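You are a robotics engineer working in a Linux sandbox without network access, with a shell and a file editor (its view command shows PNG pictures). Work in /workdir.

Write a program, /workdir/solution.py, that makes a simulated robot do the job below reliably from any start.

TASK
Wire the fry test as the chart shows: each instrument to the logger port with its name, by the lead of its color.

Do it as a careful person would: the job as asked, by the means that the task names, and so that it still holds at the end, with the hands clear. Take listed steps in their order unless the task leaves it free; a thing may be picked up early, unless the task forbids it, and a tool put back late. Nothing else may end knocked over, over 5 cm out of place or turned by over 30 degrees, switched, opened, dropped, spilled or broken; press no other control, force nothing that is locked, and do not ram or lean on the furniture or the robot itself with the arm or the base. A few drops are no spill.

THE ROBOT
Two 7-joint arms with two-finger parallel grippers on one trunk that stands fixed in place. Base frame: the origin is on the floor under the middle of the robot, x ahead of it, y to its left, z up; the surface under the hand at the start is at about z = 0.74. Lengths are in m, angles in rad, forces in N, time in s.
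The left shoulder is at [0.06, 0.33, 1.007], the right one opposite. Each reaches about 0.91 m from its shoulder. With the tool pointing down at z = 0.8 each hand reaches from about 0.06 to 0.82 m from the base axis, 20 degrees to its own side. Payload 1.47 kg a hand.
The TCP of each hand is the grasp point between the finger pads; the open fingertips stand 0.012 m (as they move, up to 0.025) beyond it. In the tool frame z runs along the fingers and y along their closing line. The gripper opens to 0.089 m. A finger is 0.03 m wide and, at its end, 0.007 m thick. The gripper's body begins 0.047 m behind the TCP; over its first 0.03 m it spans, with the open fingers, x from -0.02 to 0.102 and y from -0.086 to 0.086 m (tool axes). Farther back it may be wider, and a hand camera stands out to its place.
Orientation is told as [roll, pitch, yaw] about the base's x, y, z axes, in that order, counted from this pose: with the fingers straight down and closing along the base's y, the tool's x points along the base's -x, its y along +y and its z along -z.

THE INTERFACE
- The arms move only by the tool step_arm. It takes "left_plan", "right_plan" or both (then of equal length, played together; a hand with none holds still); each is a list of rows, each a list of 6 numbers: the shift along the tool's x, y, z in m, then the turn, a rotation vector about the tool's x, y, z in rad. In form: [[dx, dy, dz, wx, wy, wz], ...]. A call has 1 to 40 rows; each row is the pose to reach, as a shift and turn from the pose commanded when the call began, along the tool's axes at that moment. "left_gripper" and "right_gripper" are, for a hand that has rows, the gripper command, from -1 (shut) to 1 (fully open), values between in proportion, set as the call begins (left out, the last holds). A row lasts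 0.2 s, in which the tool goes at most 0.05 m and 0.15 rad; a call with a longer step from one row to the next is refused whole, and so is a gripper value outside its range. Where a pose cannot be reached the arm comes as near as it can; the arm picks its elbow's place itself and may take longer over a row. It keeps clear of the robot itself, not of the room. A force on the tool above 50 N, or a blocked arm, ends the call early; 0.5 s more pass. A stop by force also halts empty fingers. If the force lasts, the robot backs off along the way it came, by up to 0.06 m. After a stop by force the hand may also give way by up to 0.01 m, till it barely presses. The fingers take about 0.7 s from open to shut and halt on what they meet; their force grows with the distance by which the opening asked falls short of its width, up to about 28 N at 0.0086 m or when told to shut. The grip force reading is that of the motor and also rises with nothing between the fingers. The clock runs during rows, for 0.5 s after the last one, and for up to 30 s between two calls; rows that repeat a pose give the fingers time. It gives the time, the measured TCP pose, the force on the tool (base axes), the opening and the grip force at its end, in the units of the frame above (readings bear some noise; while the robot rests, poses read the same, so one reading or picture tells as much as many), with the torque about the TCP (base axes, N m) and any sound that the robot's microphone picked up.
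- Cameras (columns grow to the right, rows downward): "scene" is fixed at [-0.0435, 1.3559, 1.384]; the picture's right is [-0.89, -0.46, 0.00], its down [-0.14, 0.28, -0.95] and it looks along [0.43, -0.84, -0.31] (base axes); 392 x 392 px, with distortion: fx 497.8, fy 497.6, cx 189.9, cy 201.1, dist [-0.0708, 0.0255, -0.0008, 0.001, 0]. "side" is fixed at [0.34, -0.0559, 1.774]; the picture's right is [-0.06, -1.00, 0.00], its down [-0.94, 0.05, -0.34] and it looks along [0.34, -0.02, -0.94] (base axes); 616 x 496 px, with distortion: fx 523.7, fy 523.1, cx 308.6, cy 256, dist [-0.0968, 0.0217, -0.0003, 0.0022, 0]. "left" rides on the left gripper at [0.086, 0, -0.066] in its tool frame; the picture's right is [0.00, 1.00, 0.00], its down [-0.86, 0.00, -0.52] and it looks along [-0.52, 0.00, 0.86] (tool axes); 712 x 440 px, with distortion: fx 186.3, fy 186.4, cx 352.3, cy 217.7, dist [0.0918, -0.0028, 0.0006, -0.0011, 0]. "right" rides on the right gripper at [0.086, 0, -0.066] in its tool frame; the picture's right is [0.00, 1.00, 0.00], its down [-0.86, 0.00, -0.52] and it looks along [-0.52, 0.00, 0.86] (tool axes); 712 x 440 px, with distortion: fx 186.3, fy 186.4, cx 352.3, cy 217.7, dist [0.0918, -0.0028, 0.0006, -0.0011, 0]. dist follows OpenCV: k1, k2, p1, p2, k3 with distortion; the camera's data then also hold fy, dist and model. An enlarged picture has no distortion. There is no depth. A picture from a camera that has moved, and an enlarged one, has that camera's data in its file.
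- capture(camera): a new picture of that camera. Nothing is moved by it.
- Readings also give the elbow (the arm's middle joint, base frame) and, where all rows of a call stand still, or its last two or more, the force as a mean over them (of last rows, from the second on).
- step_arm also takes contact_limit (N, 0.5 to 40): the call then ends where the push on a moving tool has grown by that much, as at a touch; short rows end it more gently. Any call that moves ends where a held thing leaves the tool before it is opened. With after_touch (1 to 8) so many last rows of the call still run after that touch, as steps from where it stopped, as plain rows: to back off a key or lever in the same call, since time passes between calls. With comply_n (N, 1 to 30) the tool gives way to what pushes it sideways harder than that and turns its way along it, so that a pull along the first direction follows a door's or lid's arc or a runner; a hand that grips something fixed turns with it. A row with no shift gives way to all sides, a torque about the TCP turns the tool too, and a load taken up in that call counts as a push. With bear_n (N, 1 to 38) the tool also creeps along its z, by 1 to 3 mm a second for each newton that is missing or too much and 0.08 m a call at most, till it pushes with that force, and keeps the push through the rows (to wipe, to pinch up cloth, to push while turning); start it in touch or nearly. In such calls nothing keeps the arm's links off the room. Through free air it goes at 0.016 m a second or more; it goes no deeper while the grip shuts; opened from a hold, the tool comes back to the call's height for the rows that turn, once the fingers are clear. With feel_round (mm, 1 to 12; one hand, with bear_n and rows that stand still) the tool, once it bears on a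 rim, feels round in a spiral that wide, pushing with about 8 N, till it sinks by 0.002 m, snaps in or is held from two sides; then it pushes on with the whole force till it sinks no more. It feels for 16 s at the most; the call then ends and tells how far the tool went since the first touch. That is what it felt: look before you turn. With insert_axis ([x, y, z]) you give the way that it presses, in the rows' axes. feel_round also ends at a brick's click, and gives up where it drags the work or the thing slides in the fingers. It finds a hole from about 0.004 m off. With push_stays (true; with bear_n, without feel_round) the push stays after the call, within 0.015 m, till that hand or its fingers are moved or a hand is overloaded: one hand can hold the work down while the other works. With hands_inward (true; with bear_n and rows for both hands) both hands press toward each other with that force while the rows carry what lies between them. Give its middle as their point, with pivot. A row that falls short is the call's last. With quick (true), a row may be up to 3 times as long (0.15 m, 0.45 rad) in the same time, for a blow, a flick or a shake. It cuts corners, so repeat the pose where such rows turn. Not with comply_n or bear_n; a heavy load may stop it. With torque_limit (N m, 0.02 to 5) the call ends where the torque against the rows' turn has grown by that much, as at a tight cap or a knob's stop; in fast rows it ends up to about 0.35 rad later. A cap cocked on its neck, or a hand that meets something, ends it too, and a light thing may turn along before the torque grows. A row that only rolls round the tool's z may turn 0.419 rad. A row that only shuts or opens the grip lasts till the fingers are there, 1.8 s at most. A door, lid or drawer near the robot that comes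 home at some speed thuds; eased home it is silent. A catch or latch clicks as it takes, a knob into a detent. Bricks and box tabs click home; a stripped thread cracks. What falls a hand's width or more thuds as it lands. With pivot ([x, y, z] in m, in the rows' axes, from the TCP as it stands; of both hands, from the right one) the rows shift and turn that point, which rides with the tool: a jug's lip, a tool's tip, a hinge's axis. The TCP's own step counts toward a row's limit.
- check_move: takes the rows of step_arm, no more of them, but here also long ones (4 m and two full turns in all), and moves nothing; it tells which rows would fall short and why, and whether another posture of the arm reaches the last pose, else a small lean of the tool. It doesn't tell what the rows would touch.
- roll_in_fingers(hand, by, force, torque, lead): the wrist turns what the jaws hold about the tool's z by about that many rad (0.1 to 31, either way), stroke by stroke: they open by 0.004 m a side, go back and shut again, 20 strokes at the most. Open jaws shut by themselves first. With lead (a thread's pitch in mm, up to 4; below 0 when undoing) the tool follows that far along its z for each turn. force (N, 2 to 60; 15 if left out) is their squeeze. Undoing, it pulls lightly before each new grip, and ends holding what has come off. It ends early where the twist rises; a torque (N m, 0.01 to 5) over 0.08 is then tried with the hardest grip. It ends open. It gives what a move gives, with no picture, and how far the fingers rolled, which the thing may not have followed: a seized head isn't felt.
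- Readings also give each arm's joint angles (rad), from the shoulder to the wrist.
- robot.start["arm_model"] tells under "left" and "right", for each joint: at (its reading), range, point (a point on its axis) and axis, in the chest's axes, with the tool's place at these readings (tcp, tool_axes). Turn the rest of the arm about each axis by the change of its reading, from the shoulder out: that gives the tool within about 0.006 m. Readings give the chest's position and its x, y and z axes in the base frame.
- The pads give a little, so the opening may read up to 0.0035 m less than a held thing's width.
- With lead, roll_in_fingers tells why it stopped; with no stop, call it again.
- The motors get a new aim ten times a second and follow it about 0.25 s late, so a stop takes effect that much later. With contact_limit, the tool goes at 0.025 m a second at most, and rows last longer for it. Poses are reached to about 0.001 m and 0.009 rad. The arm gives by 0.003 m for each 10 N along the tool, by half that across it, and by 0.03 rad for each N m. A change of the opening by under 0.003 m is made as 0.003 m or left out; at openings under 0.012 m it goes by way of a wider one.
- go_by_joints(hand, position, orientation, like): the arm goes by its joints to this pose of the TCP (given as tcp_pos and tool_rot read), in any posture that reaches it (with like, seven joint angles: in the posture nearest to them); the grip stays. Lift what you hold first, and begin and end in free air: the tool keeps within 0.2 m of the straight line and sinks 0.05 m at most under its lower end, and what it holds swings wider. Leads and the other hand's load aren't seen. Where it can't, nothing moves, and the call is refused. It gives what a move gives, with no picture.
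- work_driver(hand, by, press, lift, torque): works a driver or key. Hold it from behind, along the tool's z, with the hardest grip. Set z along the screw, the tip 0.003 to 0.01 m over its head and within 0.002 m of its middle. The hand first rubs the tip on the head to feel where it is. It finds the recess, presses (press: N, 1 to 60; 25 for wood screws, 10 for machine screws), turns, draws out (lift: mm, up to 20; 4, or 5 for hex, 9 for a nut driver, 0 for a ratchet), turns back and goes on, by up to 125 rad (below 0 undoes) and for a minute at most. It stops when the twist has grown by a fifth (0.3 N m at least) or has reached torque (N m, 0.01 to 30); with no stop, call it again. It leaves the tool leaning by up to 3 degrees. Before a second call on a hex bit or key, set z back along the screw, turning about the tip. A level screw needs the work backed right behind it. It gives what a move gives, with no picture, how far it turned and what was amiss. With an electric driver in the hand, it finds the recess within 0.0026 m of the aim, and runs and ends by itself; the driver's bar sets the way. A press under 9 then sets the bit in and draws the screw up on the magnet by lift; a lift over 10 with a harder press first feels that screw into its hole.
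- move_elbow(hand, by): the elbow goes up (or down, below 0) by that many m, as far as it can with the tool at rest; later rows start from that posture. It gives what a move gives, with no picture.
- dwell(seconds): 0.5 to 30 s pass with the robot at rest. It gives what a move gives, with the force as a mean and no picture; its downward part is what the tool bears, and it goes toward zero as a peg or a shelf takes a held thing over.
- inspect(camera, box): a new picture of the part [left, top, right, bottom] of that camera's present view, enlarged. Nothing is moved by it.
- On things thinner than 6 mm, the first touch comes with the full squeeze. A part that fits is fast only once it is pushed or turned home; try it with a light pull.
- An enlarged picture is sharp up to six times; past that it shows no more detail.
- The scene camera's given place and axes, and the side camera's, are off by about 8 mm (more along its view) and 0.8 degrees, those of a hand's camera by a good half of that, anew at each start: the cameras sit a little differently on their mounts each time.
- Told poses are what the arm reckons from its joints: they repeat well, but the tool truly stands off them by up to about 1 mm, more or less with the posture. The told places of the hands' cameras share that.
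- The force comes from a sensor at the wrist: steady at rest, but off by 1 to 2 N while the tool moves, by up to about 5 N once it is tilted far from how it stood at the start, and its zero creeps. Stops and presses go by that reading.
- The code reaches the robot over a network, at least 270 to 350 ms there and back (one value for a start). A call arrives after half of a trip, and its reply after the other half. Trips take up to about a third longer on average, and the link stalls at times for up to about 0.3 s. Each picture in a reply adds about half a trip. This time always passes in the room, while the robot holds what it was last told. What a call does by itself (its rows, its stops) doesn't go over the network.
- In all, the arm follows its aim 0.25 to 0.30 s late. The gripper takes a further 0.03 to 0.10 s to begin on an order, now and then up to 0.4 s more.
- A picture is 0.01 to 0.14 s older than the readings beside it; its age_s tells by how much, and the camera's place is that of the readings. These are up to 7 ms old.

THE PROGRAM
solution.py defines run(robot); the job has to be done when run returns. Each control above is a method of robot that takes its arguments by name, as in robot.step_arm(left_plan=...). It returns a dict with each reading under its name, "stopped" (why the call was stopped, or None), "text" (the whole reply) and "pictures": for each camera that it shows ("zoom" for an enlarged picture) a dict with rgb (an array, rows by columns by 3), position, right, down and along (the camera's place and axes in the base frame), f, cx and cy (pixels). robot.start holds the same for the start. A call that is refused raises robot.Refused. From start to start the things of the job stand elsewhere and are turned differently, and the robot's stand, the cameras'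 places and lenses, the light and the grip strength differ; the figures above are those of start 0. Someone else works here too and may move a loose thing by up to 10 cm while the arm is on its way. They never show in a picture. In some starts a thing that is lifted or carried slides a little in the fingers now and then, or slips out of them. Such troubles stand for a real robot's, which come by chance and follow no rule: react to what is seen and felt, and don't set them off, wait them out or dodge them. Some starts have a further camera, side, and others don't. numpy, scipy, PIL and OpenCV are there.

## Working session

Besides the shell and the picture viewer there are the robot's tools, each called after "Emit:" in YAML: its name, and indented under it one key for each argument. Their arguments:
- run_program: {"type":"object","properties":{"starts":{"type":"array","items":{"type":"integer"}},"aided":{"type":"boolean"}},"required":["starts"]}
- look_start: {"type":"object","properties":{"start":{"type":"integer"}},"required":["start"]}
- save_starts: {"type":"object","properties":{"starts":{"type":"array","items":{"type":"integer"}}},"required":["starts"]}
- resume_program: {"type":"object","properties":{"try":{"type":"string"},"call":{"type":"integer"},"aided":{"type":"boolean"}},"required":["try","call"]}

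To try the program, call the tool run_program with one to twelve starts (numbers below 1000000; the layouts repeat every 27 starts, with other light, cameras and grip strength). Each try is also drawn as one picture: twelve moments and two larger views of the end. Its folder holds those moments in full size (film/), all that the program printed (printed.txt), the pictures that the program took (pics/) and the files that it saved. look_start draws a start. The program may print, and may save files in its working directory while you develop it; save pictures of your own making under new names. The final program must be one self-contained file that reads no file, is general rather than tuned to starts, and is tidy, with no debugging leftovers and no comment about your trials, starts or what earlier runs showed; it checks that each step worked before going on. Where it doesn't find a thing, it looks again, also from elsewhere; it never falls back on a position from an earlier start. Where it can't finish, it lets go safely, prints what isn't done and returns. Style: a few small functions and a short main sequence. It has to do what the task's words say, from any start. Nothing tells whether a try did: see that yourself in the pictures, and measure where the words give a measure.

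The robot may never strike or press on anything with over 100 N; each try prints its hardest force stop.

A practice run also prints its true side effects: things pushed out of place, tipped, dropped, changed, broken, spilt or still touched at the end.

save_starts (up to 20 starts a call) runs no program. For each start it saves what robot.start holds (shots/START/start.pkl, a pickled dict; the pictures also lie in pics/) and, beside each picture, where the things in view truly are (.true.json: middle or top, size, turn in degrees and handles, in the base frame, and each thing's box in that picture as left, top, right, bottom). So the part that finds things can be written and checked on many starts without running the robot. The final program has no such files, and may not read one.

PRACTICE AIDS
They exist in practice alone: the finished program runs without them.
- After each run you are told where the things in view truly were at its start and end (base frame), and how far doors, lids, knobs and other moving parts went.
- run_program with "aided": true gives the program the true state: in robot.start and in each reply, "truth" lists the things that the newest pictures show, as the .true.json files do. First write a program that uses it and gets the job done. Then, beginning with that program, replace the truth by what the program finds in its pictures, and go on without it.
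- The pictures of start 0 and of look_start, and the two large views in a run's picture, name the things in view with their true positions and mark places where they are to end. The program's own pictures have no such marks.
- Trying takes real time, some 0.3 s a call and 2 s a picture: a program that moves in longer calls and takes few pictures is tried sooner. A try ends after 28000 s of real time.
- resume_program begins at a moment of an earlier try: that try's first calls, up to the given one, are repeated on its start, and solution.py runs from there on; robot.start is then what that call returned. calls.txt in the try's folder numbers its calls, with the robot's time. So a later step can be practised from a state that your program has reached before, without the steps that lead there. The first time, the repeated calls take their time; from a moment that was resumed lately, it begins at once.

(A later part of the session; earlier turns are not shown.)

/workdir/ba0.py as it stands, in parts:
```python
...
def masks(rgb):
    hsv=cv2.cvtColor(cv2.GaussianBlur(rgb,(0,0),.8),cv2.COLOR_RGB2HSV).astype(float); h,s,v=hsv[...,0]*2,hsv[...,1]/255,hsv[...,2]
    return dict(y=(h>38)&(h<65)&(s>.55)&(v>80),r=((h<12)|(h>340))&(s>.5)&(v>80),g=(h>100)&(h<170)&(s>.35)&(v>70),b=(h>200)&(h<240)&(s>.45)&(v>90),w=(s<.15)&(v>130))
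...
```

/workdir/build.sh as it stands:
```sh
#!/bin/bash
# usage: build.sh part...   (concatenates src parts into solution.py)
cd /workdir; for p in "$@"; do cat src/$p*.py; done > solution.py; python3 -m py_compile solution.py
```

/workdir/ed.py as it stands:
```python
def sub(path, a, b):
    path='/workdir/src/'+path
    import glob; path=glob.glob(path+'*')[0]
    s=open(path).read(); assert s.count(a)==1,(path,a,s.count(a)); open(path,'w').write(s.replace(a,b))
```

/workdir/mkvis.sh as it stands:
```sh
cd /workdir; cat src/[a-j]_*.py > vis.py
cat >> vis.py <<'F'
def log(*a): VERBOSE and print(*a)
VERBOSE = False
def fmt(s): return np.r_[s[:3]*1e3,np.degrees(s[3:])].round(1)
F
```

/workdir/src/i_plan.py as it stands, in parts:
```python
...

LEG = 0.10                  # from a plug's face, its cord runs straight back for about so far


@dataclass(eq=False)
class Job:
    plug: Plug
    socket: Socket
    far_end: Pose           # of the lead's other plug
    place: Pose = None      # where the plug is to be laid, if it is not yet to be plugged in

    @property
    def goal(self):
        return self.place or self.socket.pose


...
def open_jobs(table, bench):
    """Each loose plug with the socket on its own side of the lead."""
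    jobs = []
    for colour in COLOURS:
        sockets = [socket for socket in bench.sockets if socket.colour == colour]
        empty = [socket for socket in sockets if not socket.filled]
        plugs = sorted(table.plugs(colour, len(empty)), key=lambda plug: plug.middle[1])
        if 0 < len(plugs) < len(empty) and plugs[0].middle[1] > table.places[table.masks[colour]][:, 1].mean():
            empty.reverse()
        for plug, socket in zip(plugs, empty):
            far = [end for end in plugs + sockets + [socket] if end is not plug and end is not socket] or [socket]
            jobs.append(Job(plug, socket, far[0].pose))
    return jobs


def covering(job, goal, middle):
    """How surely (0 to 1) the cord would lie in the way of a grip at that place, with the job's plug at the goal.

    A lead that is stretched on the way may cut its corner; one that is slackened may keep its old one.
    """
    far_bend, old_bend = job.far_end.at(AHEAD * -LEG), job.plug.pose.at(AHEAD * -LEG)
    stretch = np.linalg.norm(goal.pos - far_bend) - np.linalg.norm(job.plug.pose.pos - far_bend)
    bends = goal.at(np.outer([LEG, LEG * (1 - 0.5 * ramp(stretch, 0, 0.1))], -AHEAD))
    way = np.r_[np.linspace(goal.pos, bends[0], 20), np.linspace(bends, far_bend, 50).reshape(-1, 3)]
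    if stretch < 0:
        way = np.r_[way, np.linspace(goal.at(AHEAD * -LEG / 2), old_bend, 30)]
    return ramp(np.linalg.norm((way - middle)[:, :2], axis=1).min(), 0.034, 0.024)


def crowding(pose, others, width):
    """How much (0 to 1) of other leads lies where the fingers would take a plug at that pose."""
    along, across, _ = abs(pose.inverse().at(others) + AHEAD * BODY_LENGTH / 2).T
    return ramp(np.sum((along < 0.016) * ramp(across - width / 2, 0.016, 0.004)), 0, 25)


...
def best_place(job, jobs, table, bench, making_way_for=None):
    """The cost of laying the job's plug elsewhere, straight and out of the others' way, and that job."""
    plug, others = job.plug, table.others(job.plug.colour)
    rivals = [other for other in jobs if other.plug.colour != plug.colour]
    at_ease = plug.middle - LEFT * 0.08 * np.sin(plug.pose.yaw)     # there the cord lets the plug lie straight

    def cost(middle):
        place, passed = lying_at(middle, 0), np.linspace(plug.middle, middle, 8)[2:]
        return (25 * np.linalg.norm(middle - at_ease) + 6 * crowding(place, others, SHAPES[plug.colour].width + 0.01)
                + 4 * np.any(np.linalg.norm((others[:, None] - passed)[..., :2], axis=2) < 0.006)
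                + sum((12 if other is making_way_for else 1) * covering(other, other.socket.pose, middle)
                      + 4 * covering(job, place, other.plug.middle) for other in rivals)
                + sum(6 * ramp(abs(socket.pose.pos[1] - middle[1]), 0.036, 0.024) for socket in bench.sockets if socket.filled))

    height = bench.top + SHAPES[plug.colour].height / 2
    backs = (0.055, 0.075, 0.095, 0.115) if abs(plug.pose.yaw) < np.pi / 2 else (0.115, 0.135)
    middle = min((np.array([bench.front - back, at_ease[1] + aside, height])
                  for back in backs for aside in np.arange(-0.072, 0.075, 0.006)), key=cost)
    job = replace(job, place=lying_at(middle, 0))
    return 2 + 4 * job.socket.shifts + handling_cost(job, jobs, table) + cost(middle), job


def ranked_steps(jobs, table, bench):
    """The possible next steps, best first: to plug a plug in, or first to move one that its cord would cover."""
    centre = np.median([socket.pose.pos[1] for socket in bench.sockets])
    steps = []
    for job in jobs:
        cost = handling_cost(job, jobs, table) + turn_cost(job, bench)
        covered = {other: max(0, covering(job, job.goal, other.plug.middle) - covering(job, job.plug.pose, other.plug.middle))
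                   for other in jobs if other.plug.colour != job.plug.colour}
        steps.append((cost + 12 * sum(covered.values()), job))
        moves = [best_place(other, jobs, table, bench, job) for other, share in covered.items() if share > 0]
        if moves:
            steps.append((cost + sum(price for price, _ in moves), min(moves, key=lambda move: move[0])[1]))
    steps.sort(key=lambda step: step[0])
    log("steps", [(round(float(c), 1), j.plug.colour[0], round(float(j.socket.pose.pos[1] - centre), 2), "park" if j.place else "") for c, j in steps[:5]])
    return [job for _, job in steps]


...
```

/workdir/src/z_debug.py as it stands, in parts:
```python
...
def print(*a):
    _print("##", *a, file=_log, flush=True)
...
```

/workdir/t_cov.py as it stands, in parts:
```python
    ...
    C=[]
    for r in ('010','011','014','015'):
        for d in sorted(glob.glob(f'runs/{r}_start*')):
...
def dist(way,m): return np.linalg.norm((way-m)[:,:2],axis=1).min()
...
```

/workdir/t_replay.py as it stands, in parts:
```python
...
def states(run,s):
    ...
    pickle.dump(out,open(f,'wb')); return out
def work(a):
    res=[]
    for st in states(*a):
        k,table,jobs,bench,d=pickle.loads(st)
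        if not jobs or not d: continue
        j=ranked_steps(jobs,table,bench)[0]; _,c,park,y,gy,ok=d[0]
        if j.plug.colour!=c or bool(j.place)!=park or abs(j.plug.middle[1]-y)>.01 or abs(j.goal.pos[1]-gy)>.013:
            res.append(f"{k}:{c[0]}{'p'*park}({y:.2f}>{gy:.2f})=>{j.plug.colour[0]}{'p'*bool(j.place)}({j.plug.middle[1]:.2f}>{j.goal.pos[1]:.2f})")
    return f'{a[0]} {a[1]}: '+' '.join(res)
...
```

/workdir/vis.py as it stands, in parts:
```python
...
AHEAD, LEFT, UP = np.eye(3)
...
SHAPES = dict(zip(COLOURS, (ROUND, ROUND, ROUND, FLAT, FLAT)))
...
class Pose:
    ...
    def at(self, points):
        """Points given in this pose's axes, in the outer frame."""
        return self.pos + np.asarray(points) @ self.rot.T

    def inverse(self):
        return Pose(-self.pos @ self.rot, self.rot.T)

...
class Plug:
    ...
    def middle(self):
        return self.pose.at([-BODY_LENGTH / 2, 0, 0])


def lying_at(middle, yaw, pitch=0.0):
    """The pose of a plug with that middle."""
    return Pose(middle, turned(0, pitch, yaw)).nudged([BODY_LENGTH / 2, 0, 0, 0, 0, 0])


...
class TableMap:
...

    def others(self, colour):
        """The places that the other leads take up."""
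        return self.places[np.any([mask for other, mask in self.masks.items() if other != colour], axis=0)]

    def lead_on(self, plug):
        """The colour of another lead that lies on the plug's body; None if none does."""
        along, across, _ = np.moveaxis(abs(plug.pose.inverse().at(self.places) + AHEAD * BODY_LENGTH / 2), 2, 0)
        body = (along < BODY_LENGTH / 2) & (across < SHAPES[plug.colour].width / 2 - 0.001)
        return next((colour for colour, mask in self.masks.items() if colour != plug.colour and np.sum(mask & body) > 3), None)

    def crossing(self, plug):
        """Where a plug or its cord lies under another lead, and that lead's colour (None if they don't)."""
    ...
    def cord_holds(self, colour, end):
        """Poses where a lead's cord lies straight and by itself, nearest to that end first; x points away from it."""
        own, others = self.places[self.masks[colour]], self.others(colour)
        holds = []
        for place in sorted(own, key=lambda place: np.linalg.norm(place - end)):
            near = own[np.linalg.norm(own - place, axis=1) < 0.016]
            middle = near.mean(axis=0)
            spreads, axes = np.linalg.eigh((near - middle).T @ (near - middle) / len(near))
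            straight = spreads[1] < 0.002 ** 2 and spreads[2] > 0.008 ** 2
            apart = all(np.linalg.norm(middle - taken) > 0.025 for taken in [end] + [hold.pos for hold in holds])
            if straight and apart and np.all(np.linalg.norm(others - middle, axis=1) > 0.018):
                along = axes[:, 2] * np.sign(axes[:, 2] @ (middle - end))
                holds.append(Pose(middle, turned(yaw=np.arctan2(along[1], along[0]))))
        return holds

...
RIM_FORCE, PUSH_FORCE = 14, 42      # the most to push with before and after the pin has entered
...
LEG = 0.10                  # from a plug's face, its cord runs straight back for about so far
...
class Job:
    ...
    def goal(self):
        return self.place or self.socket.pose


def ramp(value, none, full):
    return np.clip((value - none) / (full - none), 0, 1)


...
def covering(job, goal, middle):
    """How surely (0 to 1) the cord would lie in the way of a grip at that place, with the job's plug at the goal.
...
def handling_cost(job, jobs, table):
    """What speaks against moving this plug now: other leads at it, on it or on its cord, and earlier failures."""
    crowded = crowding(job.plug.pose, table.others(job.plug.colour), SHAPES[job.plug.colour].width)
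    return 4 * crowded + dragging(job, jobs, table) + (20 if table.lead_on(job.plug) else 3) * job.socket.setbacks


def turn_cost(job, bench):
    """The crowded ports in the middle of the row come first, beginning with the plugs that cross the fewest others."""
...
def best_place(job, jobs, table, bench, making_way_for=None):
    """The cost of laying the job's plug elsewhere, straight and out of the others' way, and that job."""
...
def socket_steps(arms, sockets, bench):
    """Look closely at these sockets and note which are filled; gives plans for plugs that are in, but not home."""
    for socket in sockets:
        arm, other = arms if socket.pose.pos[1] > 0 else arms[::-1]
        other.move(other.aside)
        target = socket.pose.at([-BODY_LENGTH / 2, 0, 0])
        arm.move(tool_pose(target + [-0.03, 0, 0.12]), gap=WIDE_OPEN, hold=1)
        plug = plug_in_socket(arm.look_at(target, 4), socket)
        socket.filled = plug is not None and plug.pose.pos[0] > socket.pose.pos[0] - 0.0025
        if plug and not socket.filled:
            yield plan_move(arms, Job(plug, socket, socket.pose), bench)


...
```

```bash
cd /workdir && python3 sm.py 019 | sed 's/| seats.*(/(/'
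```

```text
1080: gp w17 r21 y <141: FAULT drop at 0.3> <141: didn't come along> y23 b19 g13 g16 w18 y~44 <341: FAULT drop at socket> <341: the fingers reach the > b15 yp~ <422: FAULT drop at 1.0> <422: didn't come along> r15 y19 (10)
1084: rp y19 r13 gp bp w17 b25 g0 <256: FAULT drop at socket> <256: the fingers reach the > g31 g <330: FAULT drop at 0.3> <330: didn't come along> y16 r17 g4 <425: FAULT drop at socket> <425: the fingers reach the > w18 b17 gp g17 (10)
1088: yp r23 rp y <130: fingers' way> gp y15 b20 w16 g22 g30 r15 y19 w11 b18 (10)
1091: gp w18 r19 g13 g17 r14 w14 b <279: FAULT drop at 1.0> <279: didn't come along> b <303: FAULT drop at 0.7> <303: didn't come along> bp b13 y <380: FAULT drop at 1.0> <380: didn't come along> y31 y17 b13 (10)
1098: y20 r23 r22 y14 gp b12 wx216 <250: FAULT drop at socket> <250: has slipped> g13 g17 wp <374: FAULT drop at 1.0> <374: didn't come along> b19 w <432: fingers' way> w <451: FAULT drop at 0.7> <451: didn't come along> w15 wp <506: fingers' way> TUG029 TUG029 wp <563: fingers' way> TUG wp wp w24 b <713: fingers' way> b <732: fingers' way> TUG029 bp b34 <793: the fingers reach the > bx419 <836: doesn't go in> bp b16 (20)
1100: gp <50: FAULT drop at 0.7> <50: didn't come along> w20 b16 rp y14 r <202: FAULT drop at 1.0> <202: didn't come along> r22 r <262: FAULT drop at 1.0> <262: didn't come along> w19 g11 g20 b18 r14 y16 (10)
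1103: gp bp w22 b18 g18 rp y17 r18 g14 r <326: FAULT drop at 0.3> <326: didn't come along> w24 b14 r16 y14 (10)
1105: y <50: FAULT drop at 0.3> <50: didn't come along> w16 y22 bp g <165: FAULT drop at 0.7> <165: didn't come along> g <188: FAULT drop at 1.0> <188: didn't come along> gp g18 b20 r20 r15 g19 w14 y21 b20 (10)
```

```bash
cd /workdir && python3 mos.py 019 R 1098:5-28 && awk '/^79[0-9] |^78[0-9] |^8[0-6][0-9] /{p=1} /^87[0-9] /{p=0} p' runs/019_start1098/log.txt | grep -E "^(--|##)" | grep -v -E "loose|steps" | cut -c1-110 | awk '!/push/ || (++n%3==0)' | head -70
```

```text
-- DO blue [ 0.6611 -0.0589  0.7453] plug [ 0.7156 -0.064   0.7757] 0.0 right
-- look [-0.2 -0.2  0.7 -0.4 -1.2 -0.8] 1.0
-- look [ 0.1 -0.  -0.1 -0.1  0.1 -0. ] 0.97
-- down [-0.6  0.  -1.2 -0.4 -0.2 -0.1] [0.1 0.9 2.4]
-- slid [ 2.7  0.1 -0.1 -1.4 -0.3  0.3] 0.61
-- in hand [ 0.1  0.2  1.7 -1.2 -0.   0.2] 0.61
-- hole [0.     0.1392 0.0163]
-- push [ 2.5 -0.2 -0.4] [-13.9  -2.4   2.1] [-0.5  0.3  0.1] False
-- push [ 2.8  0.5 -1.1] [-26.9  -3.5   2.8] [-0.1  0.2 -0. ] False
-- push [ 3.8  1.5 -2.7] [-33.5  -2.3   0. ] [0.3 0.4 0.2] False
-- push [11.1  1.6 -6.2] [-31.    0.   -4.7] [ 0.1 -0.   0. ] False
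## blue lead: the fingers reach the instrument before the plug is home
-- DO blue [ 0.6602 -0.0551  0.7453] plug [ 0.7156 -0.064   0.7757] 0.0 right
-- look [-0.3  0.1  0.5 -1.8 -0.4 -0.1] 1.0
-- look [ 0.5  0.2 -0.8  0.5 -0.4 -0. ] 0.97
-- down [-0.3  0.7 -0.5 -0.  -0.1  0. ] [-0.4  0.4  2.5]
-- slid [-1.   0.3  1.8  1.3  0.9  0. ] 0.62
-- in hand [-0.   0.4  1.6  1.   0.   0.1] 0.62
-- hole [0.     0.2252 0.0652]
-- push [ 1.7  0.8 -0.3] [-10.5  -2.    2. ] [-0.2 -0.1  0.2] False
-- slid [-1.1 -0.   0.6  0.2 -0.3 -0.1] 0.62
-- in hand [-0.1  0.  -0.3  0.4  0.   0.1] 0.62
-- hole [ 0.      0.1305 -0.105 ]
-- push [ 1.8 -1.1  1. ] [-3.9 -0.5  1.3] [0. 0. 0.] False
-- push [ 1.8 -0.6  0.7] [-15.9  -2.    1.8] [-0.2  0.4 -0.2] False
-- slid [-1.  -0.   0.9 -0.1  0.2 -0.1] 0.62
-- in hand [-0.1 -0.   0.3 -0.   0.   0.1] 0.62
-- hole [0.     0.3239 0.0089]
```

View /workdir/v/a.png

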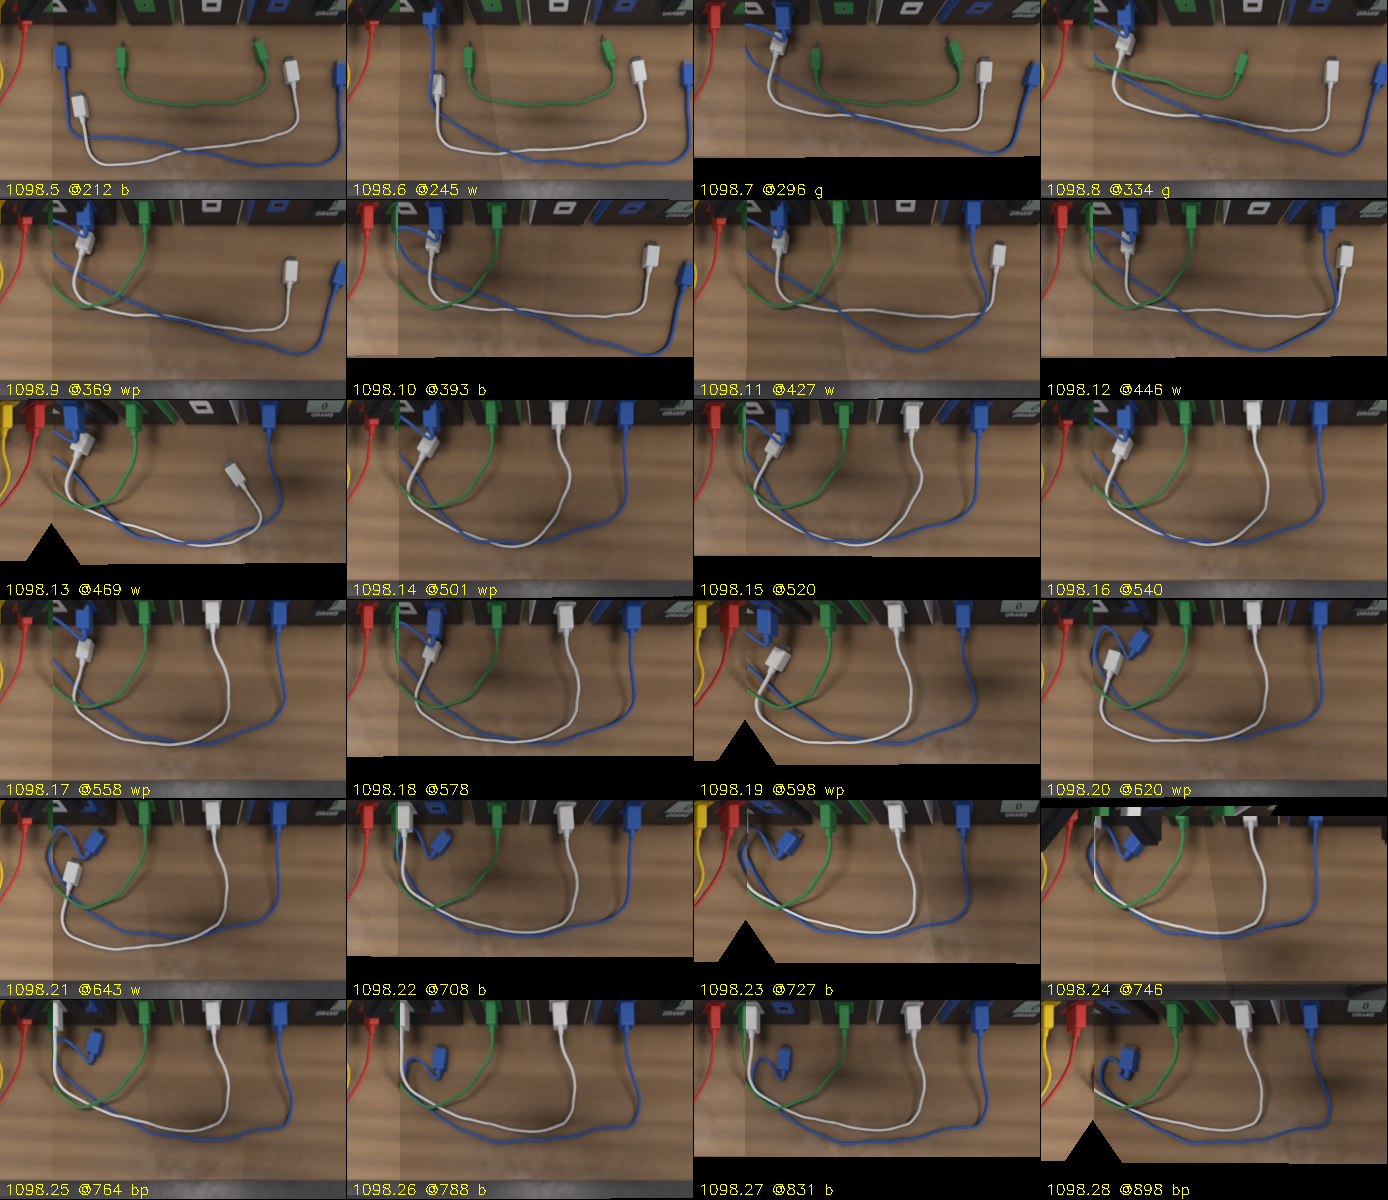

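```bash
cd /workdir && cat > t_st.py <<'E'
import vis,sys,pickle
from vis import *
from t_replay import states
vis.VERBOSE=False
run,s=sys.argv[1:3]
S=states(run,s)
for k in map(int,sys.argv[3:]):
    _,table,jobs,bench,d=pickle.loads(S[k]); print(k,d,[round(float(x.pose.pos[1]),3) for x in bench.sockets])
    for j in jobs:
        cov={o.plug.colour[0]+f'{o.plug.middle[1]:.2f}':round(float(covering(j,j.goal,o.plug.middle)-covering(j,j.plug.pose,o.plug.middle)),2) for o in jobs if o.plug.colour!=j.plug.colour}
        print(j.plug.colour[0],j.plug.middle[:2].round(3),'hand',round(handling_cost(j,jobs,table),1),'turn',round(turn_cost(j,bench),1),{a:b for a,b in cov.items() if b>0},table.crossing(j.plug)[1],table.crossing(j.plug)[0][:2].round(3))
        for o in jobs:
            if o.plug.colour!=j.plug.colour and covering(j,j.goal,o.plug.middle)>covering(j,j.plug.pose,o.plug.middle):
                c,p=best_place(o,jobs,table,bench,j); print('    park',o.plug.colour[0],round(c,1),p.place.at([-.015,0,0])[:2].round(3))
E
python3 t_st.py 019 1098 4 5
```

```text
Traceback (most recent call last):
  File "/workdir/t_st.py", line 6, in <module>
    S=states(run,s)
  File "/workdir/t_replay.py", line 23, in states
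    j=min((j for j in jobs if j.plug.colour==c),key=lambda j:abs(j.plug.middle[1]-y))
ValueError: min() iterable argument is empty
```

```bash
cd /workdir && sed -i 's/j=min((j for j in jobs if j.plug.colour==c),key=lambda j:abs(j.plug.middle\[1\]-y))/j=min((j for j in jobs if j.plug.colour==c),key=lambda j:abs(j.plug.middle[1]-y),default=None)\n            if not j: continue/' t_replay.py && python3 t_st.py 019 1098 4 5
```

```text
4 [[195, 'green', True, -0.0774, -0.1035, True]] [-0.325, -0.235, -0.145, -0.064, -0.022, 0.02, 0.062, 0.104, 0.185, 0.27]
g [ 0.672 -0.308] hand 0.0 turn 26.4 {} None [ 0.658 -0.068]
g [ 0.653 -0.077] hand 0.0 turn 5.8 {'w-0.04': 1.0, 'b-0.01': 1.0} None [ 0.686 -0.314]
    park w 19.2 [ 0.661 -0.126]
    park b 25.0 [0.601 0.05 ]
w [ 0.642 -0.356] hand 0.7 turn 27.3 {} blue [ 0.528 -0.196]
w [ 0.59  -0.041] hand 3.7 turn 1.1 {'g-0.08': 0.9, 'b-0.01': 1.0} blue [ 0.522 -0.188]
    park g 2.4 [ 0.661 -0.097]
    park b 11.8 [0.621 0.014]
b [ 0.638 -0.431] hand 0.0 turn 28.2 {'g-0.31': 1.0, 'w-0.36': 1.0} white [ 0.544 -0.052]
    park g 3.1 [ 0.661 -0.288]
    park w 2.9 [ 0.661 -0.382]
b [ 0.664 -0.013] hand 10.6 turn 3.1 {'g-0.08': 1.0} white [ 0.544 -0.044]
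    park g 2.5 [ 0.661 -0.103]
5 [[217, 'blue', False, -0.0129, -0.064, True]] [-0.325, -0.235, -0.145, -0.064, -0.022, 0.02, 0.062, 0.104, 0.185, 0.27]
g [ 0.672 -0.31 ] hand 0.0 turn 26.4 {} None [ 0.652 -0.094]
g [ 0.661 -0.102] hand 0.0 turn 7.2 {'w-0.04': 1.0, 'b-0.01': 1.0} None [ 0.628 -0.32 ]
    park w 18.6 [ 0.621 -0.054]
    park b 25.3 [0.601 0.049]
w [ 0.642 -0.356] hand 0.7 turn 27.3 {} blue [ 0.528 -0.196]
w [ 0.589 -0.041] hand 3.7 turn 1.1 {'b-0.01': 1.0} blue [ 0.522 -0.188]
    park b 11.7 [0.621 0.013]
b [ 0.637 -0.431] hand 0.0 turn 28.2 {'g-0.31': 1.0, 'w-0.36': 1.0} white [ 0.544 -0.052]
    park g 3.8 [ 0.661 -0.287]
    park w 2.9 [ 0.661 -0.381]
b [ 0.665 -0.013] hand 10.6 turn 3.1 {} white [ 0.544 -0.044]
```

```bash
cd /workdir && python3 - <<'E'
from ed import sub
sub('i_','''    """How surely (0 to 1) the cord would lie in the way of a grip at that place, with the job's plug at the goal.
''','''    """With the job's plug at the goal, how surely its cord would lie beside (1) or on (2) a plug with that middle.
''')
sub('i_','''    return ramp(np.linalg.norm((way - middle)[:, :2], axis=1).min(), 0.034, 0.024)''',
'''    distance = np.linalg.norm((way - middle)[:, :2], axis=1).min()
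    return ramp(distance, 0.034, 0.024) + ramp(distance, 0.018, 0.008)''')
sub('h_','''        if clicked or at_panel or not moved or -force[0] > (RIM_FORCE if on_rim else PUSH_FORCE):''',
'''        lost = not moved or arm.gap < SHAPES[socket.colour].width - 0.002
        if clicked or at_panel or lost or -force[0] > (RIM_FORCE if on_rim else PUSH_FORCE):''')
E
sh mkvis.sh; python3 t_st.py 019 1098 5; timeout 560 python3 t_replay.py 019 014 | cut -c1-250; grep -A14 "FAULT drop at socket" runs/019_start1080/log.txt | cut -c1-150 | head -16
```

```text
5 [[217, 'blue', False, -0.0129, -0.064, True]] [-0.325, -0.235, -0.145, -0.064, -0.022, 0.02, 0.062, 0.104, 0.185, 0.27]
g [ 0.672 -0.31 ] hand 0.0 turn 26.4 {} None [ 0.652 -0.094]
g [ 0.661 -0.102] hand 0.0 turn 7.2 {'w-0.04': 1.0, 'b-0.01': 2.0} None [ 0.628 -0.32 ]
    park w 26.6 [0.601 0.018]
    park b 25.3 [0.601 0.049]
w [ 0.642 -0.356] hand 0.7 turn 27.3 {} blue [ 0.528 -0.196]
w [ 0.589 -0.041] hand 3.7 turn 1.1 {'b-0.01': 1.88} blue [ 0.522 -0.188]
    park b 15.6 [0.601 0.013]
b [ 0.637 -0.431] hand 0.0 turn 28.2 {'g-0.31': 1.29, 'w-0.36': 2.0, 'w-0.04': 0.36} white [ 0.544 -0.052]
    park g 3.8 [ 0.661 -0.287]
    park w 2.9 [ 0.661 -0.381]
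    park w 9.1 [ 0.621 -0.054]
b [ 0.665 -0.013] hand 10.6 turn 3.1 {} white [ 0.544 -0.044]
019 1080: 11:yp(0.22>0.36)=>y(0.22>0.22)
019 1084: 0:rp(0.16>0.19)=>gp(-0.04>-0.05) 3:gp(-0.04>-0.07)=>y(0.42>0.32) 6:b(0.06>-0.01)=>y(0.42>0.32) 15:gp(-0.09>-0.15)=>g(-0.09>-0.10)
019 1088: 
019 1091: 7:b(0.13>0.04)=>bp(0.13>0.12) 9:bp(0.04>0.03)=>b(0.04>0.04)
019 1098: 14:wp(-0.04>-0.03)=>w(-0.04>-0.02) 16:wp(-0.05>-0.10)=>w(-0.04>-0.02) 17:wp(-0.05>-0.10)=>w(-0.05>-0.02) 18:wp(-0.05>-0.03)=>w(-0.05>-0.02) 19:wp(-0.05>-0.03)=>w(-0.05>-0.02) 20:wp(-0.03>-0.03)=>w(-0.03>-0.02)
019 1100: 
019 1103: 
019 1105: 3:bp(0.02>0.06)=>r(0.16>0.06) 6:gp(0.02>0.02)=>g(0.02>0.02)
014 0: 0:w(-0.08>-0.07)=>gp(-0.12>-0.15)
014 14: 0:w(0.01>0.03)=>y(0.12>0.15)
014 15: 
014 17: 2:bp(0.01>0.02)=>w(-0.05>-0.02)
014 19: 0:gp(-0.08>-0.11)=>y(0.05>0.10)
014 20: 0:w(0.00>0.03)=>gp(-0.04>-0.05)
014 21: 
014 22: 
014 23: 0:bp(-0.10>-0.08)=>gp(-0.18>-0.20)
014 24: 1:w(-0.08>-0.07)=>rp(0.11>0.12)
014 25: 2:b(0.03>-0.06)=>r(0.16>0.06)
014 26: 
## FAULT drop at socket
354 654.7 step_arm left_plan=3 left_gripper=-0.52 [0.6713, 0.2194, 0.8014] [-0.002, -0.287, 0.0] [-0.4, -0.7, 0.1] 0.0209 
355 656.4 step_arm left_plan=3 left_gripper=-1.0 [0.6713, 0.2195, 0.8014] [-0.002, -0.287, 0.0] [-0.5, -0.4, 0.1] 0.0 
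356 659.3 step_arm left_plan=10 [0.6783, 0.219, 0.8018] [-0.002, -0.287, 0.0] [-0.8, -0.8, 0.2] 0.0 
-- push [ 4.1 -0.7  1.2] [-0.3 -0.4  0.1] [0. 0. 0.] False
357 661.2 step_arm left_plan=5 [0.681, 0.2191, 0.8022] [-0.002, -0.287, 0.0] [-0.7, -0.4, -0.1] 0.0 
-- push [ 6.8 -0.6  1.6] [-0.2  0.  -0.2] [0. 0. 0.] False
358 663.0 step_arm left_plan=5 [0.6835, 0.219, 0.8024] [-0.002, -0.287, 0.0] [-0.4, -0.7, -0.1] 0.0 
-- push [ 9.3 -0.7  1.8] [ 0.1 -0.3 -0.2] [0. 0. 0.] False
359 664.9 step_arm left_plan=5 [0.6861, 0.2194, 0.8033] [-0.002, -0.287, 0.0] [-0.8, -0.9, -0.1] 0.0 
-- push [11.9 -0.3  2.7] [-0.3 -0.5 -0.2] [0. 0. 0.] False
360 666.7 step_arm left_plan=5 [0.6886, 0.219, 0.8035] [-0.002, -0.287, 0.0] [-0.4, -0.7, -0.1] 0.0 
-- push [14.4 -0.7  2.9] [ 0.1 -0.3 -0.2] [0. 0. 0.] False
361 668.6 step_arm left_plan=5 [0.691, 0.2191, 0.8048] [-0.002, -0.287, 0.0] [-0.5, -0.6, -0.1] 0.0 
-- push [16.8 -0.6  4.2] [ 0.  -0.2 -0.2] [0. 0. 0.] False
```

```bash
cd /workdir && rm /tmp/cov.pkl && python3 - <<'E'
s=open('t_cov.py').read()
s=s.replace("('010','011','014','015')","('010','011','014','015','019')").replace("key=lambda j:abs(j.plug.middle[1]-y))","key=lambda j:abs(j.plug.middle[1]-y),default=None)\n                if not j: continue")
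s=s[:s.index('def m0')]+'''
def level(d): return ramp(d,.034,.024)+ramp(d,.018,.008)
def leg(pose,own):
    along,across,_=pose.inverse().at(own).T
    return -along[(abs(across)<.008)&(along>-.16)].min(initial=-.06)
def mk(own_leg,far_leg,actual,keep=False):
    def way(job,goal,own):
        L=leg(job.plug.pose,own) if own_leg else LEG
        far=job.far_end.at([-(leg(job.far_end,own) if far_leg else LEG),0,0]); old=job.plug.pose.at([-L,0,0])
        stretch = np.linalg.norm(goal.pos - far) - np.linalg.norm(job.plug.pose.pos - far)
        N=L if goal is job.plug.pose or keep else LEG
        bends = goal.at(np.outer([N, N * (1 - 0.5 * ramp(stretch, 0, .1))], -AHEAD))
        w=np.r_[np.linspace(goal.pos, bends[0], 20), np.linspace(bends, far, 50).reshape(-1, 3)]
        if stretch<0: w=np.r_[w,np.linspace(goal.at([-.05,0,0]),old,30)]
        return w
    def f(job,m,own,dold):
        now=level(dold) if actual==1 else level(dist(way(job,job.plug.pose,own),m))
        if actual==2: now=min(now,level(dold))
        return level(dist(way(job,job.goal,own),m))-now
    return f
M={k:mk(*k) for k in [(0,0,0),(1,0,0),(1,1,0),(0,0,1),(1,0,1),(1,1,1),(1,0,0,1),(1,1,0,1),(1,1,1,1)]}
P={n:np.array([f(j,m,own,dold) for _,j,m,dold,_,own in C]) for n,f in M.items()}; A=np.array([c[4] for c in C]); O=np.array([c[3] for c in C])
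H=(A<.0165)&(O>A+.004); N=(A>.03)|(A>O-.002); print(len(C))
for n,p in P.items(): print(n,'miss',np.sum(H&(p<.5)),'of',H.sum(),'false',np.sum(N&(p>.5)),'of',N.sum())
for i,c in enumerate(C):
    if H[i]: print(c[0],round(c[3]*1e3),round(A[i]*1e3),[round(float(p[i]),1) for p in P.values()])
'''
open('t_cov.py','w').write(s)
E
python3 t_cov.py
```

```text
665
(0, 0, 0) miss 14 of 18 false 11 of 605
(1, 0, 0) miss 11 of 18 false 14 of 605
(1, 1, 0) miss 8 of 18 false 13 of 605
(0, 0, 1) miss 11 of 18 false 16 of 605
(1, 0, 1) miss 9 of 18 false 17 of 605
(1, 1, 1) miss 6 of 18 false 15 of 605
(1, 0, 0, 1) miss 10 of 18 false 26 of 605
(1, 1, 0, 1) miss 7 of 18 false 23 of 605
(1, 1, 1, 1) miss 4 of 18 false 23 of 605
010 10.5 g>w 36 9 [2.0, 2.0, 2.0, 2.0, 2.0, 2.0, 2.0, 1.6, 1.6]
010 10.7 w>g 70 16 [0.0, 0.0, 0.1, 0.0, 0.0, 0.1, 0.1, 0.3, 0.3]
010 12.2 b>w 32 14 [0.9, 0.7, 0.7, 0.7, 0.5, 0.5, 0.7, 0.7, 0.5]
010 18.3 b>w 19 7 [-0.4, 1.0, 1.0, 0.2, 1.0, 1.0, 1.0, 1.0, 1.0]
010 8.6 w>b 66 16 [0.0, 0.0, 0.0, 0.0, 0.0, 0.0, 0.0, 0.0, 0.0]
010 9.2 b>w 28 2 [-1.6, -0.6, -0.6, -0.6, -0.2, -0.2, 0.1, 0.1, 0.5]
011 0.1 r>y 67 10 [0.0, 0.0, 1.0, 0.0, 0.0, 1.0, 0.0, 1.2, 1.2]
011 18.3 b>w 19 7 [-0.4, 1.0, 1.0, 0.2, 1.0, 1.0, 1.0, 1.0, 1.0]
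011 7.6 b>g 143 14 [0.0, 0.0, 0.0, 0.0, 0.0, 0.0, 0.0, 0.0, 0.0]
014 0.1 r>y 66 10 [0.0, 0.0, 1.0, 0.0, 0.0, 1.0, 0.0, 1.2, 1.2]
015 1007.1 r>y 113 1 [1.0, 1.0, 1.0, 1.0, 1.0, 1.0, 2.0, 2.0, 2.0]
015 1007.3 b>w 17 7 [0.0, -0.2, -0.2, 0.9, 0.7, 0.7, -0.2, -0.2, 0.7]
015 250001.1 r>y 113 1 [1.0, 1.0, 1.0, 1.0, 1.0, 1.0, 2.0, 2.0, 2.0]
015 250001.3 b>w 17 9 [0.0, -0.2, -0.2, 0.9, 0.7, 0.7, -0.2, -0.2, 0.7]
019 1080.2 r>y 66 7 [0.0, 0.0, 1.0, 0.0, 0.0, 1.0, 0.0, 1.3, 1.3]
019 1088.1 r>y 130 14 [0.0, 0.0, 0.0, 0.0, 0.0, 0.0, 1.5, 1.3, 1.3]
019 1088.6 b>w 17 8 [0.0, -0.2, -0.2, 0.9, 0.7, 0.7, -0.2, -0.2, 0.7]
019 1098.5 b>w 18 7 [-0.4, 1.0, 1.0, 0.2, 1.0, 1.0, 1.0, 1.0, 1.0]
```

```bash
cd /workdir && python3 - <<'E'
from ed import sub
sub('i_','''LEG = 0.10                  # from a plug's face, its cord runs straight back for about so far


''','')
sub('i_','''    far_end: Pose           # of the lead's other plug
    place: Pose = None      # where the plug is to be laid, if it is not yet to be plugged in
''','''    leg: float = 0.0                # how far back from the plug's face its cord runs straight
    far_bend: np.ndarray = None     # where the cord turns toward the lead's other plug
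    place: Pose = None              # where the plug is to be laid, if it is not yet to be plugged in
''')
sub('i_','''            far = [end for end in plugs + sockets + [socket] if end is not plug and end is not socket] or [socket]
            jobs.append(Job(plug, socket, far[0].pose))
''','''            far = next((end for end in plugs + sockets if end is not plug and end is not socket), socket).pose
            jobs.append(Job(plug, socket, table.leg(colour, plug.pose), far.at(AHEAD * -table.leg(colour, far))))
''')
sub('i_','''table.places[table.masks[colour]][:, 1].mean()''','''table.lead(colour)[:, 1].mean()''')
s=open('src/i_plan.py').read()
a=s.index('def covering('); b=s.index('def crowding(')
s=s[:a]+'''def covering(cord, middle):
    """How surely a cord through these points lies beside (1) or on (2) a plug with that middle."""
    distance = np.linalg.norm((cord - middle)[:, :2], axis=1).min()
    return ramp(distance, 0.034, 0.024) + ramp(distance, 0.018, 0.008)


def cord_after(job, goal):
    """Points where the cord may lie with the job's plug at the goal.

    A lead that is stretched on the way may cut its corner; one that is slackened may keep its old one.
    """
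    stretch = np.linalg.norm(goal.pos - job.far_bend) - np.linalg.norm(job.plug.pose.pos - job.far_bend)
    bends = goal.at(np.outer([1, 1 - 0.5 * ramp(stretch, 0, 0.1)], AHEAD * -job.leg))
    cord = np.r_[np.linspace(goal.pos, bends[0], 20), np.linspace(bends, job.far_bend, 50).reshape(-1, 3)]
    if stretch < 0:
        cord = np.r_[cord, np.linspace(goal.at(AHEAD * -0.05), job.plug.pose.at(AHEAD * -job.leg), 30)]
    return cord


'''+s[b:]
open('src/i_plan.py','w').write(s)
sub('i_','''    rivals = [other for other in jobs if other.plug.colour != plug.colour]
''','''    rivals = {other: cord_after(other, other.socket.pose) for other in jobs if other.plug.colour != plug.colour}
''')
sub('i_','''        place, passed = lying_at(middle, 0), np.linspace(plug.middle, middle, 8)[2:]
''','''        place, passed = lying_at(middle, 0), np.linspace(plug.middle, middle, 8)[2:]
        own_cord = cord_after(job, place)
''')
sub('i_','''                + sum((12 if other is making_way_for else 1) * covering(other, other.socket.pose, middle)
                      + 4 * covering(job, place, other.plug.middle) for other in rivals)
''','''                + sum((12 if other is making_way_for else 1) * covering(cord, middle)
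                      + 4 * covering(own_cord, other.plug.middle) for other, cord in rivals.items())
''')
sub('i_','''        covered = {other: max(0, covering(job, job.goal, other.plug.middle) - covering(job, job.plug.pose, other.plug.middle))
''','''        now, then = table.lead(job.plug.colour), cord_after(job, job.goal)
        covered = {other: max(0, covering(then, other.plug.middle) - covering(now, other.plug.middle))
''')
sub('e_','''    def others(self, colour):''','''    def lead(self, colour):
        """The places that the lead of that colour takes up."""
        return self.places[self.masks[colour]]

    def others(self, colour):''')
sub('e_','''    def lead_on(self, plug):''','''    def leg(self, colour, pose):
        """How far the cord runs straight back from the face of a plug at that pose."""
        along, across, _ = pose.inverse().at(self.lead(colour)).T
        return -along[(abs(across) < 0.008) & (along > -0.16)].min(initial=-0.06)

    def lead_on(self, plug):''')
sub('e_','own, others = self.places[self.masks[colour]], self.others(colour)','own, others = self.lead(colour), self.others(colour)')
sub('j_','Job(plug, socket, socket.pose)','Job(plug, socket)')
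s=open('t_replay.py').read()
s=s.replace("        j=ranked_steps(","        jobs=refresh(jobs,table,bench)\n        j=ranked_steps(")
s=s.replace("def work(a):","""def refresh(jobs,table,bench):
    out=[]
    for j in jobs:
        c=j.plug.colour; far=([o.plug for o in jobs if o.plug.colour==c and o is not j]+[s for s in bench.sockets if s.colour==c and s is not j.socket])[0].pose
        out.append(Job(j.plug,j.socket,table.leg(c,j.plug.pose),far.at(AHEAD*-table.leg(c,far))))
    return out
def work(a):""")
open('t_replay.py','w').write(s)
s=open('t_st.py').read()
s=s.replace("import states","import states,refresh").replace("    for j in jobs:\n","    jobs=refresh(jobs,table,bench)\n    for j in jobs:\n",1)
s=s.replace("covering(j,j.goal,o.plug.middle)","covering(cord_after(j,j.goal),o.plug.middle)").replace("covering(j,j.plug.pose,o.plug.middle)","covering(table.lead(j.plug.colour),o.plug.middle)")
open('t_st.py','w').write(s)
E
sh mkvis.sh; python3 t_st.py 019 1098 4 5 | grep -v -E "^. \[ 0.6.. -0.[34]"; timeout 560 python3 t_replay.py 019 014 015| cut -c1-200
```

```text
4 [[195, 'green', True, -0.0774, -0.1035, True]] [-0.325, -0.235, -0.145, -0.064, -0.022, 0.02, 0.062, 0.104, 0.185, 0.27]
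g [ 0.653 -0.077] hand 0.0 turn 5.8 {'b-0.01': 1.52} None [ 0.686 -0.314]
    park b 14.2 [0.601 0.008]
w [ 0.59  -0.041] hand 3.7 turn 1.1 {'g-0.08': 0.97, 'b-0.01': 1.91} blue [ 0.522 -0.188]
    park g 2.4 [ 0.661 -0.097]
    park b 14.3 [0.601 0.014]
    park g 3.2 [ 0.661 -0.288]
    park w 2.7 [ 0.641 -0.388]
b [ 0.664 -0.013] hand 10.6 turn 3.1 {'g-0.08': 1.44, 'w-0.04': 0.97} white [ 0.544 -0.044]
    park g 2.5 [ 0.661 -0.103]
    park w 10.9 [0.601 0.012]
5 [[217, 'blue', False, -0.0129, -0.064, True]] [-0.325, -0.235, -0.145, -0.064, -0.022, 0.02, 0.062, 0.104, 0.185, 0.27]
g [ 0.661 -0.102] hand 0.0 turn 7.2 {'b-0.01': 1.5} None [ 0.628 -0.32 ]
    park b 14.3 [0.601 0.013]
w [ 0.589 -0.041] hand 3.7 turn 1.1 {'b-0.01': 1.89} blue [ 0.522 -0.188]
    park b 11.2 [0.621 0.013]
    park g 3.9 [ 0.661 -0.287]
    park w 2.7 [ 0.641 -0.387]
b [ 0.665 -0.013] hand 10.6 turn 3.1 {'w-0.04': 1.0} white [ 0.544 -0.044]
    park w 10.9 [0.601 0.012]
019 1080: 2:r(0.10>0.01)=>w(-0.40>-0.29) 11:yp(0.22>0.36)=>y(0.22>0.22)
019 1084: 0:rp(0.16>0.19)=>gp(-0.04>-0.07) 2:r(0.19>0.11)=>gp(-0.04>-0.07) 4:bp(0.05>0.06)=>w(0.00>0.03) 6:b(0.06>-0.01)=>g(-0.07>0.07) 15:gp(-0.09>-0.15)=>g(-0.09>-0.10)
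019 1088: 0:yp(0.17>0.20)=>yp(0.17>0.18) 1:r(0.14>0.16)=>rp(0.34>0.34) 2:rp(0.35>0.33)=>rp(0.35>0.31) 4:gp(0.01>0.00)=>y(0.20>0.20) 6:b(0.05>0.04)=>r(0.35>0.29)
019 1091: 0:gp(0.00>-0.04)=>r(0.26>0.16) 7:b(0.13>0.04)=>bp(0.13>0.12) 9:bp(0.04>0.03)=>b(0.04>0.04)
019 1098: 4:gp(-0.08>-0.10)=>bp(-0.01>0.01) 5:b(-0.01>-0.06)=>bp(-0.01>0.01) 6:w(-0.05>-0.02)=>gp(-0.10>-0.14) 7:g(-0.10>0.02)=>gp(-0.10>-0.16) 14:wp(-0.04>-0.03)=>w(-0.04>-0.02) 16:wp(-0.05>-0.10)=>w
019 1100: 5:r(0.19>0.11)=>yp(0.43>0.44) 8:w(-0.32>-0.18)=>g(-0.05>0.07) 10:g(-0.17>-0.09)=>b(-0.36>-0.27)
019 1103: 1:bp(-0.09>-0.08)=>w(-0.14>-0.12) 3:b(-0.08>-0.16)=>r(0.03>-0.04) 4:g(-0.20>-0.08)=>r(0.03>-0.04) 5:rp(0.03>0.05)=>r(0.03>-0.04)
019 1105: 2:y(0.07>0.10)=>bp(0.02>0.03) 3:bp(0.02>0.06)=>bp(0.02>0.03) 6:gp(0.02>0.02)=>g(0.02>0.02)
014 0: 0:w(-0.08>-0.07)=>gp(-0.12>-0.15) 1:r(0.10>0.01)=>rp(0.10>0.13)
014 14: 0:w(0.01>0.03)=>y(0.12>0.15) 2:r(0.21>0.11)=>yp(0.43>0.45)
014 15: 0:w(-0.04>-0.02)=>r(0.08>0.06) 1:rp(0.08>0.14)=>r(0.08>0.06) 3:r(0.14>0.06)=>yp(0.36>0.38)
014 17: 2:bp(0.01>0.02)=>gp(-0.08>-0.10)
014 19: 0:gp(-0.08>-0.11)=>y(0.05>0.10) 1:w(-0.03>-0.02)=>y(0.05>0.10) 3:b(0.02>-0.06)=>r(0.16>0.06) 5:g(-0.11>0.02)=>r(0.28>0.19)
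014 20: 0:w(0.00>0.03)=>gp(-0.04>-0.05) 3:r(0.19>0.11)=>yp(0.43>0.44)
014 21: 
014 22: 1:b(-0.04>-0.11)=>r(0.08>0.01) 2:g(-0.15>-0.03)=>r(0.08>0.01) 3:rp(0.08>0.09)=>r(0.08>0.01) 4:y(0.01>0.05)=>r(0.09>0.01)
014 23: 0:bp(-0.10>-0.08)=>r(0.03>-0.04) 1:w(-0.14>-0.12)=>gp(-0.18>-0.20) 2:gp(-0.18>-0.20)=>r(0.03>-0.04) 3:b(-0.09>-0.16)=>r(0.03>-0.04) 4:g(-0.20>-0.08)=>r(0.03>-0.04) 5:rp(0.03>0.05)=>r(0.03>-0.0
014 24: 1:w(-0.08>-0.07)=>rp(0.11>0.13) 2:b(-0.03>-0.11)=>rp(0.12>0.13)
014 25: 2:b(0.03>-0.06)=>bp(0.03>0.03)
014 26: 3:gp(-0.15>-0.17)=>r(0.23>0.13)
015 1007: 0:yp(0.17>0.20)=>yp(0.17>0.18) 1:r(0.14>0.16)=>rp(0.34>0.33) 2:gp(0.01>-0.00)=>r(0.35>0.29) 3:b(0.05>0.04)=>r(0.35>0.29) 6:rp(0.35>0.33)=>g(-0.11>-0.04) 8:y(0.20>0.20)=>g(-0.11>-0.04) 9:y(0.
015 123456: 0:gp(-0.08>-0.12)=>r(0.09>0.06) 1:bp(0.00>0.02)=>r(0.09>0.06) 2:w(-0.04>-0.02)=>r(0.09>0.06) 3:b(0.02>-0.06)=>r(0.09>0.06) 4:rp(0.09>0.14)=>r(0.09>0.06) 5:y(0.06>0.10)=>r(0.14>0.06) 7:g(-0
015 2045: 3:r(0.19>0.11)=>yp(0.43>0.44) 4:gp(-0.05>-0.05)=>b(0.06>-0.01)
015 250001: 0:yp(0.17>0.20)=>yp(0.17>0.18) 1:r(0.14>0.16)=>rp(0.34>0.43) 2:gp(0.01>-0.01)=>r(0.35>0.28) 3:b(0.05>0.04)=>r(0.35>0.28) 6:rp(0.35>0.31)=>g(-0.11>-0.05) 7:y(0.20>0.20)=>g(-0.11>-0.05) 8:y(
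015 3312: 2:r(0.24>0.18)=>g(-0.08>0.02) 3:y(0.36>0.27)=>g(-0.08>0.02) 5:b(-0.01>-0.06)=>g(-0.10>0.02) 6:w(-0.05>-0.02)=>b(-0.06>-0.06)
015 387654: 1:rp(0.08>0.14)=>r(0.08>0.06) 3:r(0.14>0.06)=>yp(0.36>0.38)
015 48211: 0:gp(-0.13>-0.16)=>r(0.06>0.01) 2:rp(0.06>0.11)=>r(0.06>0.01) 3:y(0.02>0.05)=>b(-0.03>-0.11) 6:r(0.11>0.01)=>g(-0.27>-0.19)
015 512345: 0:w(0.00>0.03)=>gp(-0.04>-0.05) 3:r(0.19>0.11)=>yp(0.43>0.44)
015 59023: 0:y(0.12>0.15)=>w(0.00>0.03) 1:bp(0.06>0.07)=>w(0.00>0.03)
015 700003: 
015 77777: 2:bp(0.01>0.01)=>gp(-0.08>-0.10) 3:w(-0.05>-0.02)=>gp(-0.08>-0.10)
015 999331: 0:gp(0.00>-0.00)=>r(0.21>0.16) 1:w(0.05>0.08)=>r(0.21>0.16) 2:rp(0.21>0.24)=>r(0.21>0.16)
```

```bash
cd /workdir && mkdir -p old/src5 && cp src/* old/src5/ && ./build.sh a_ b_ c_ d_ e_ f_ g_ h_ i_ j_ z_
```

```text
(no output)
```

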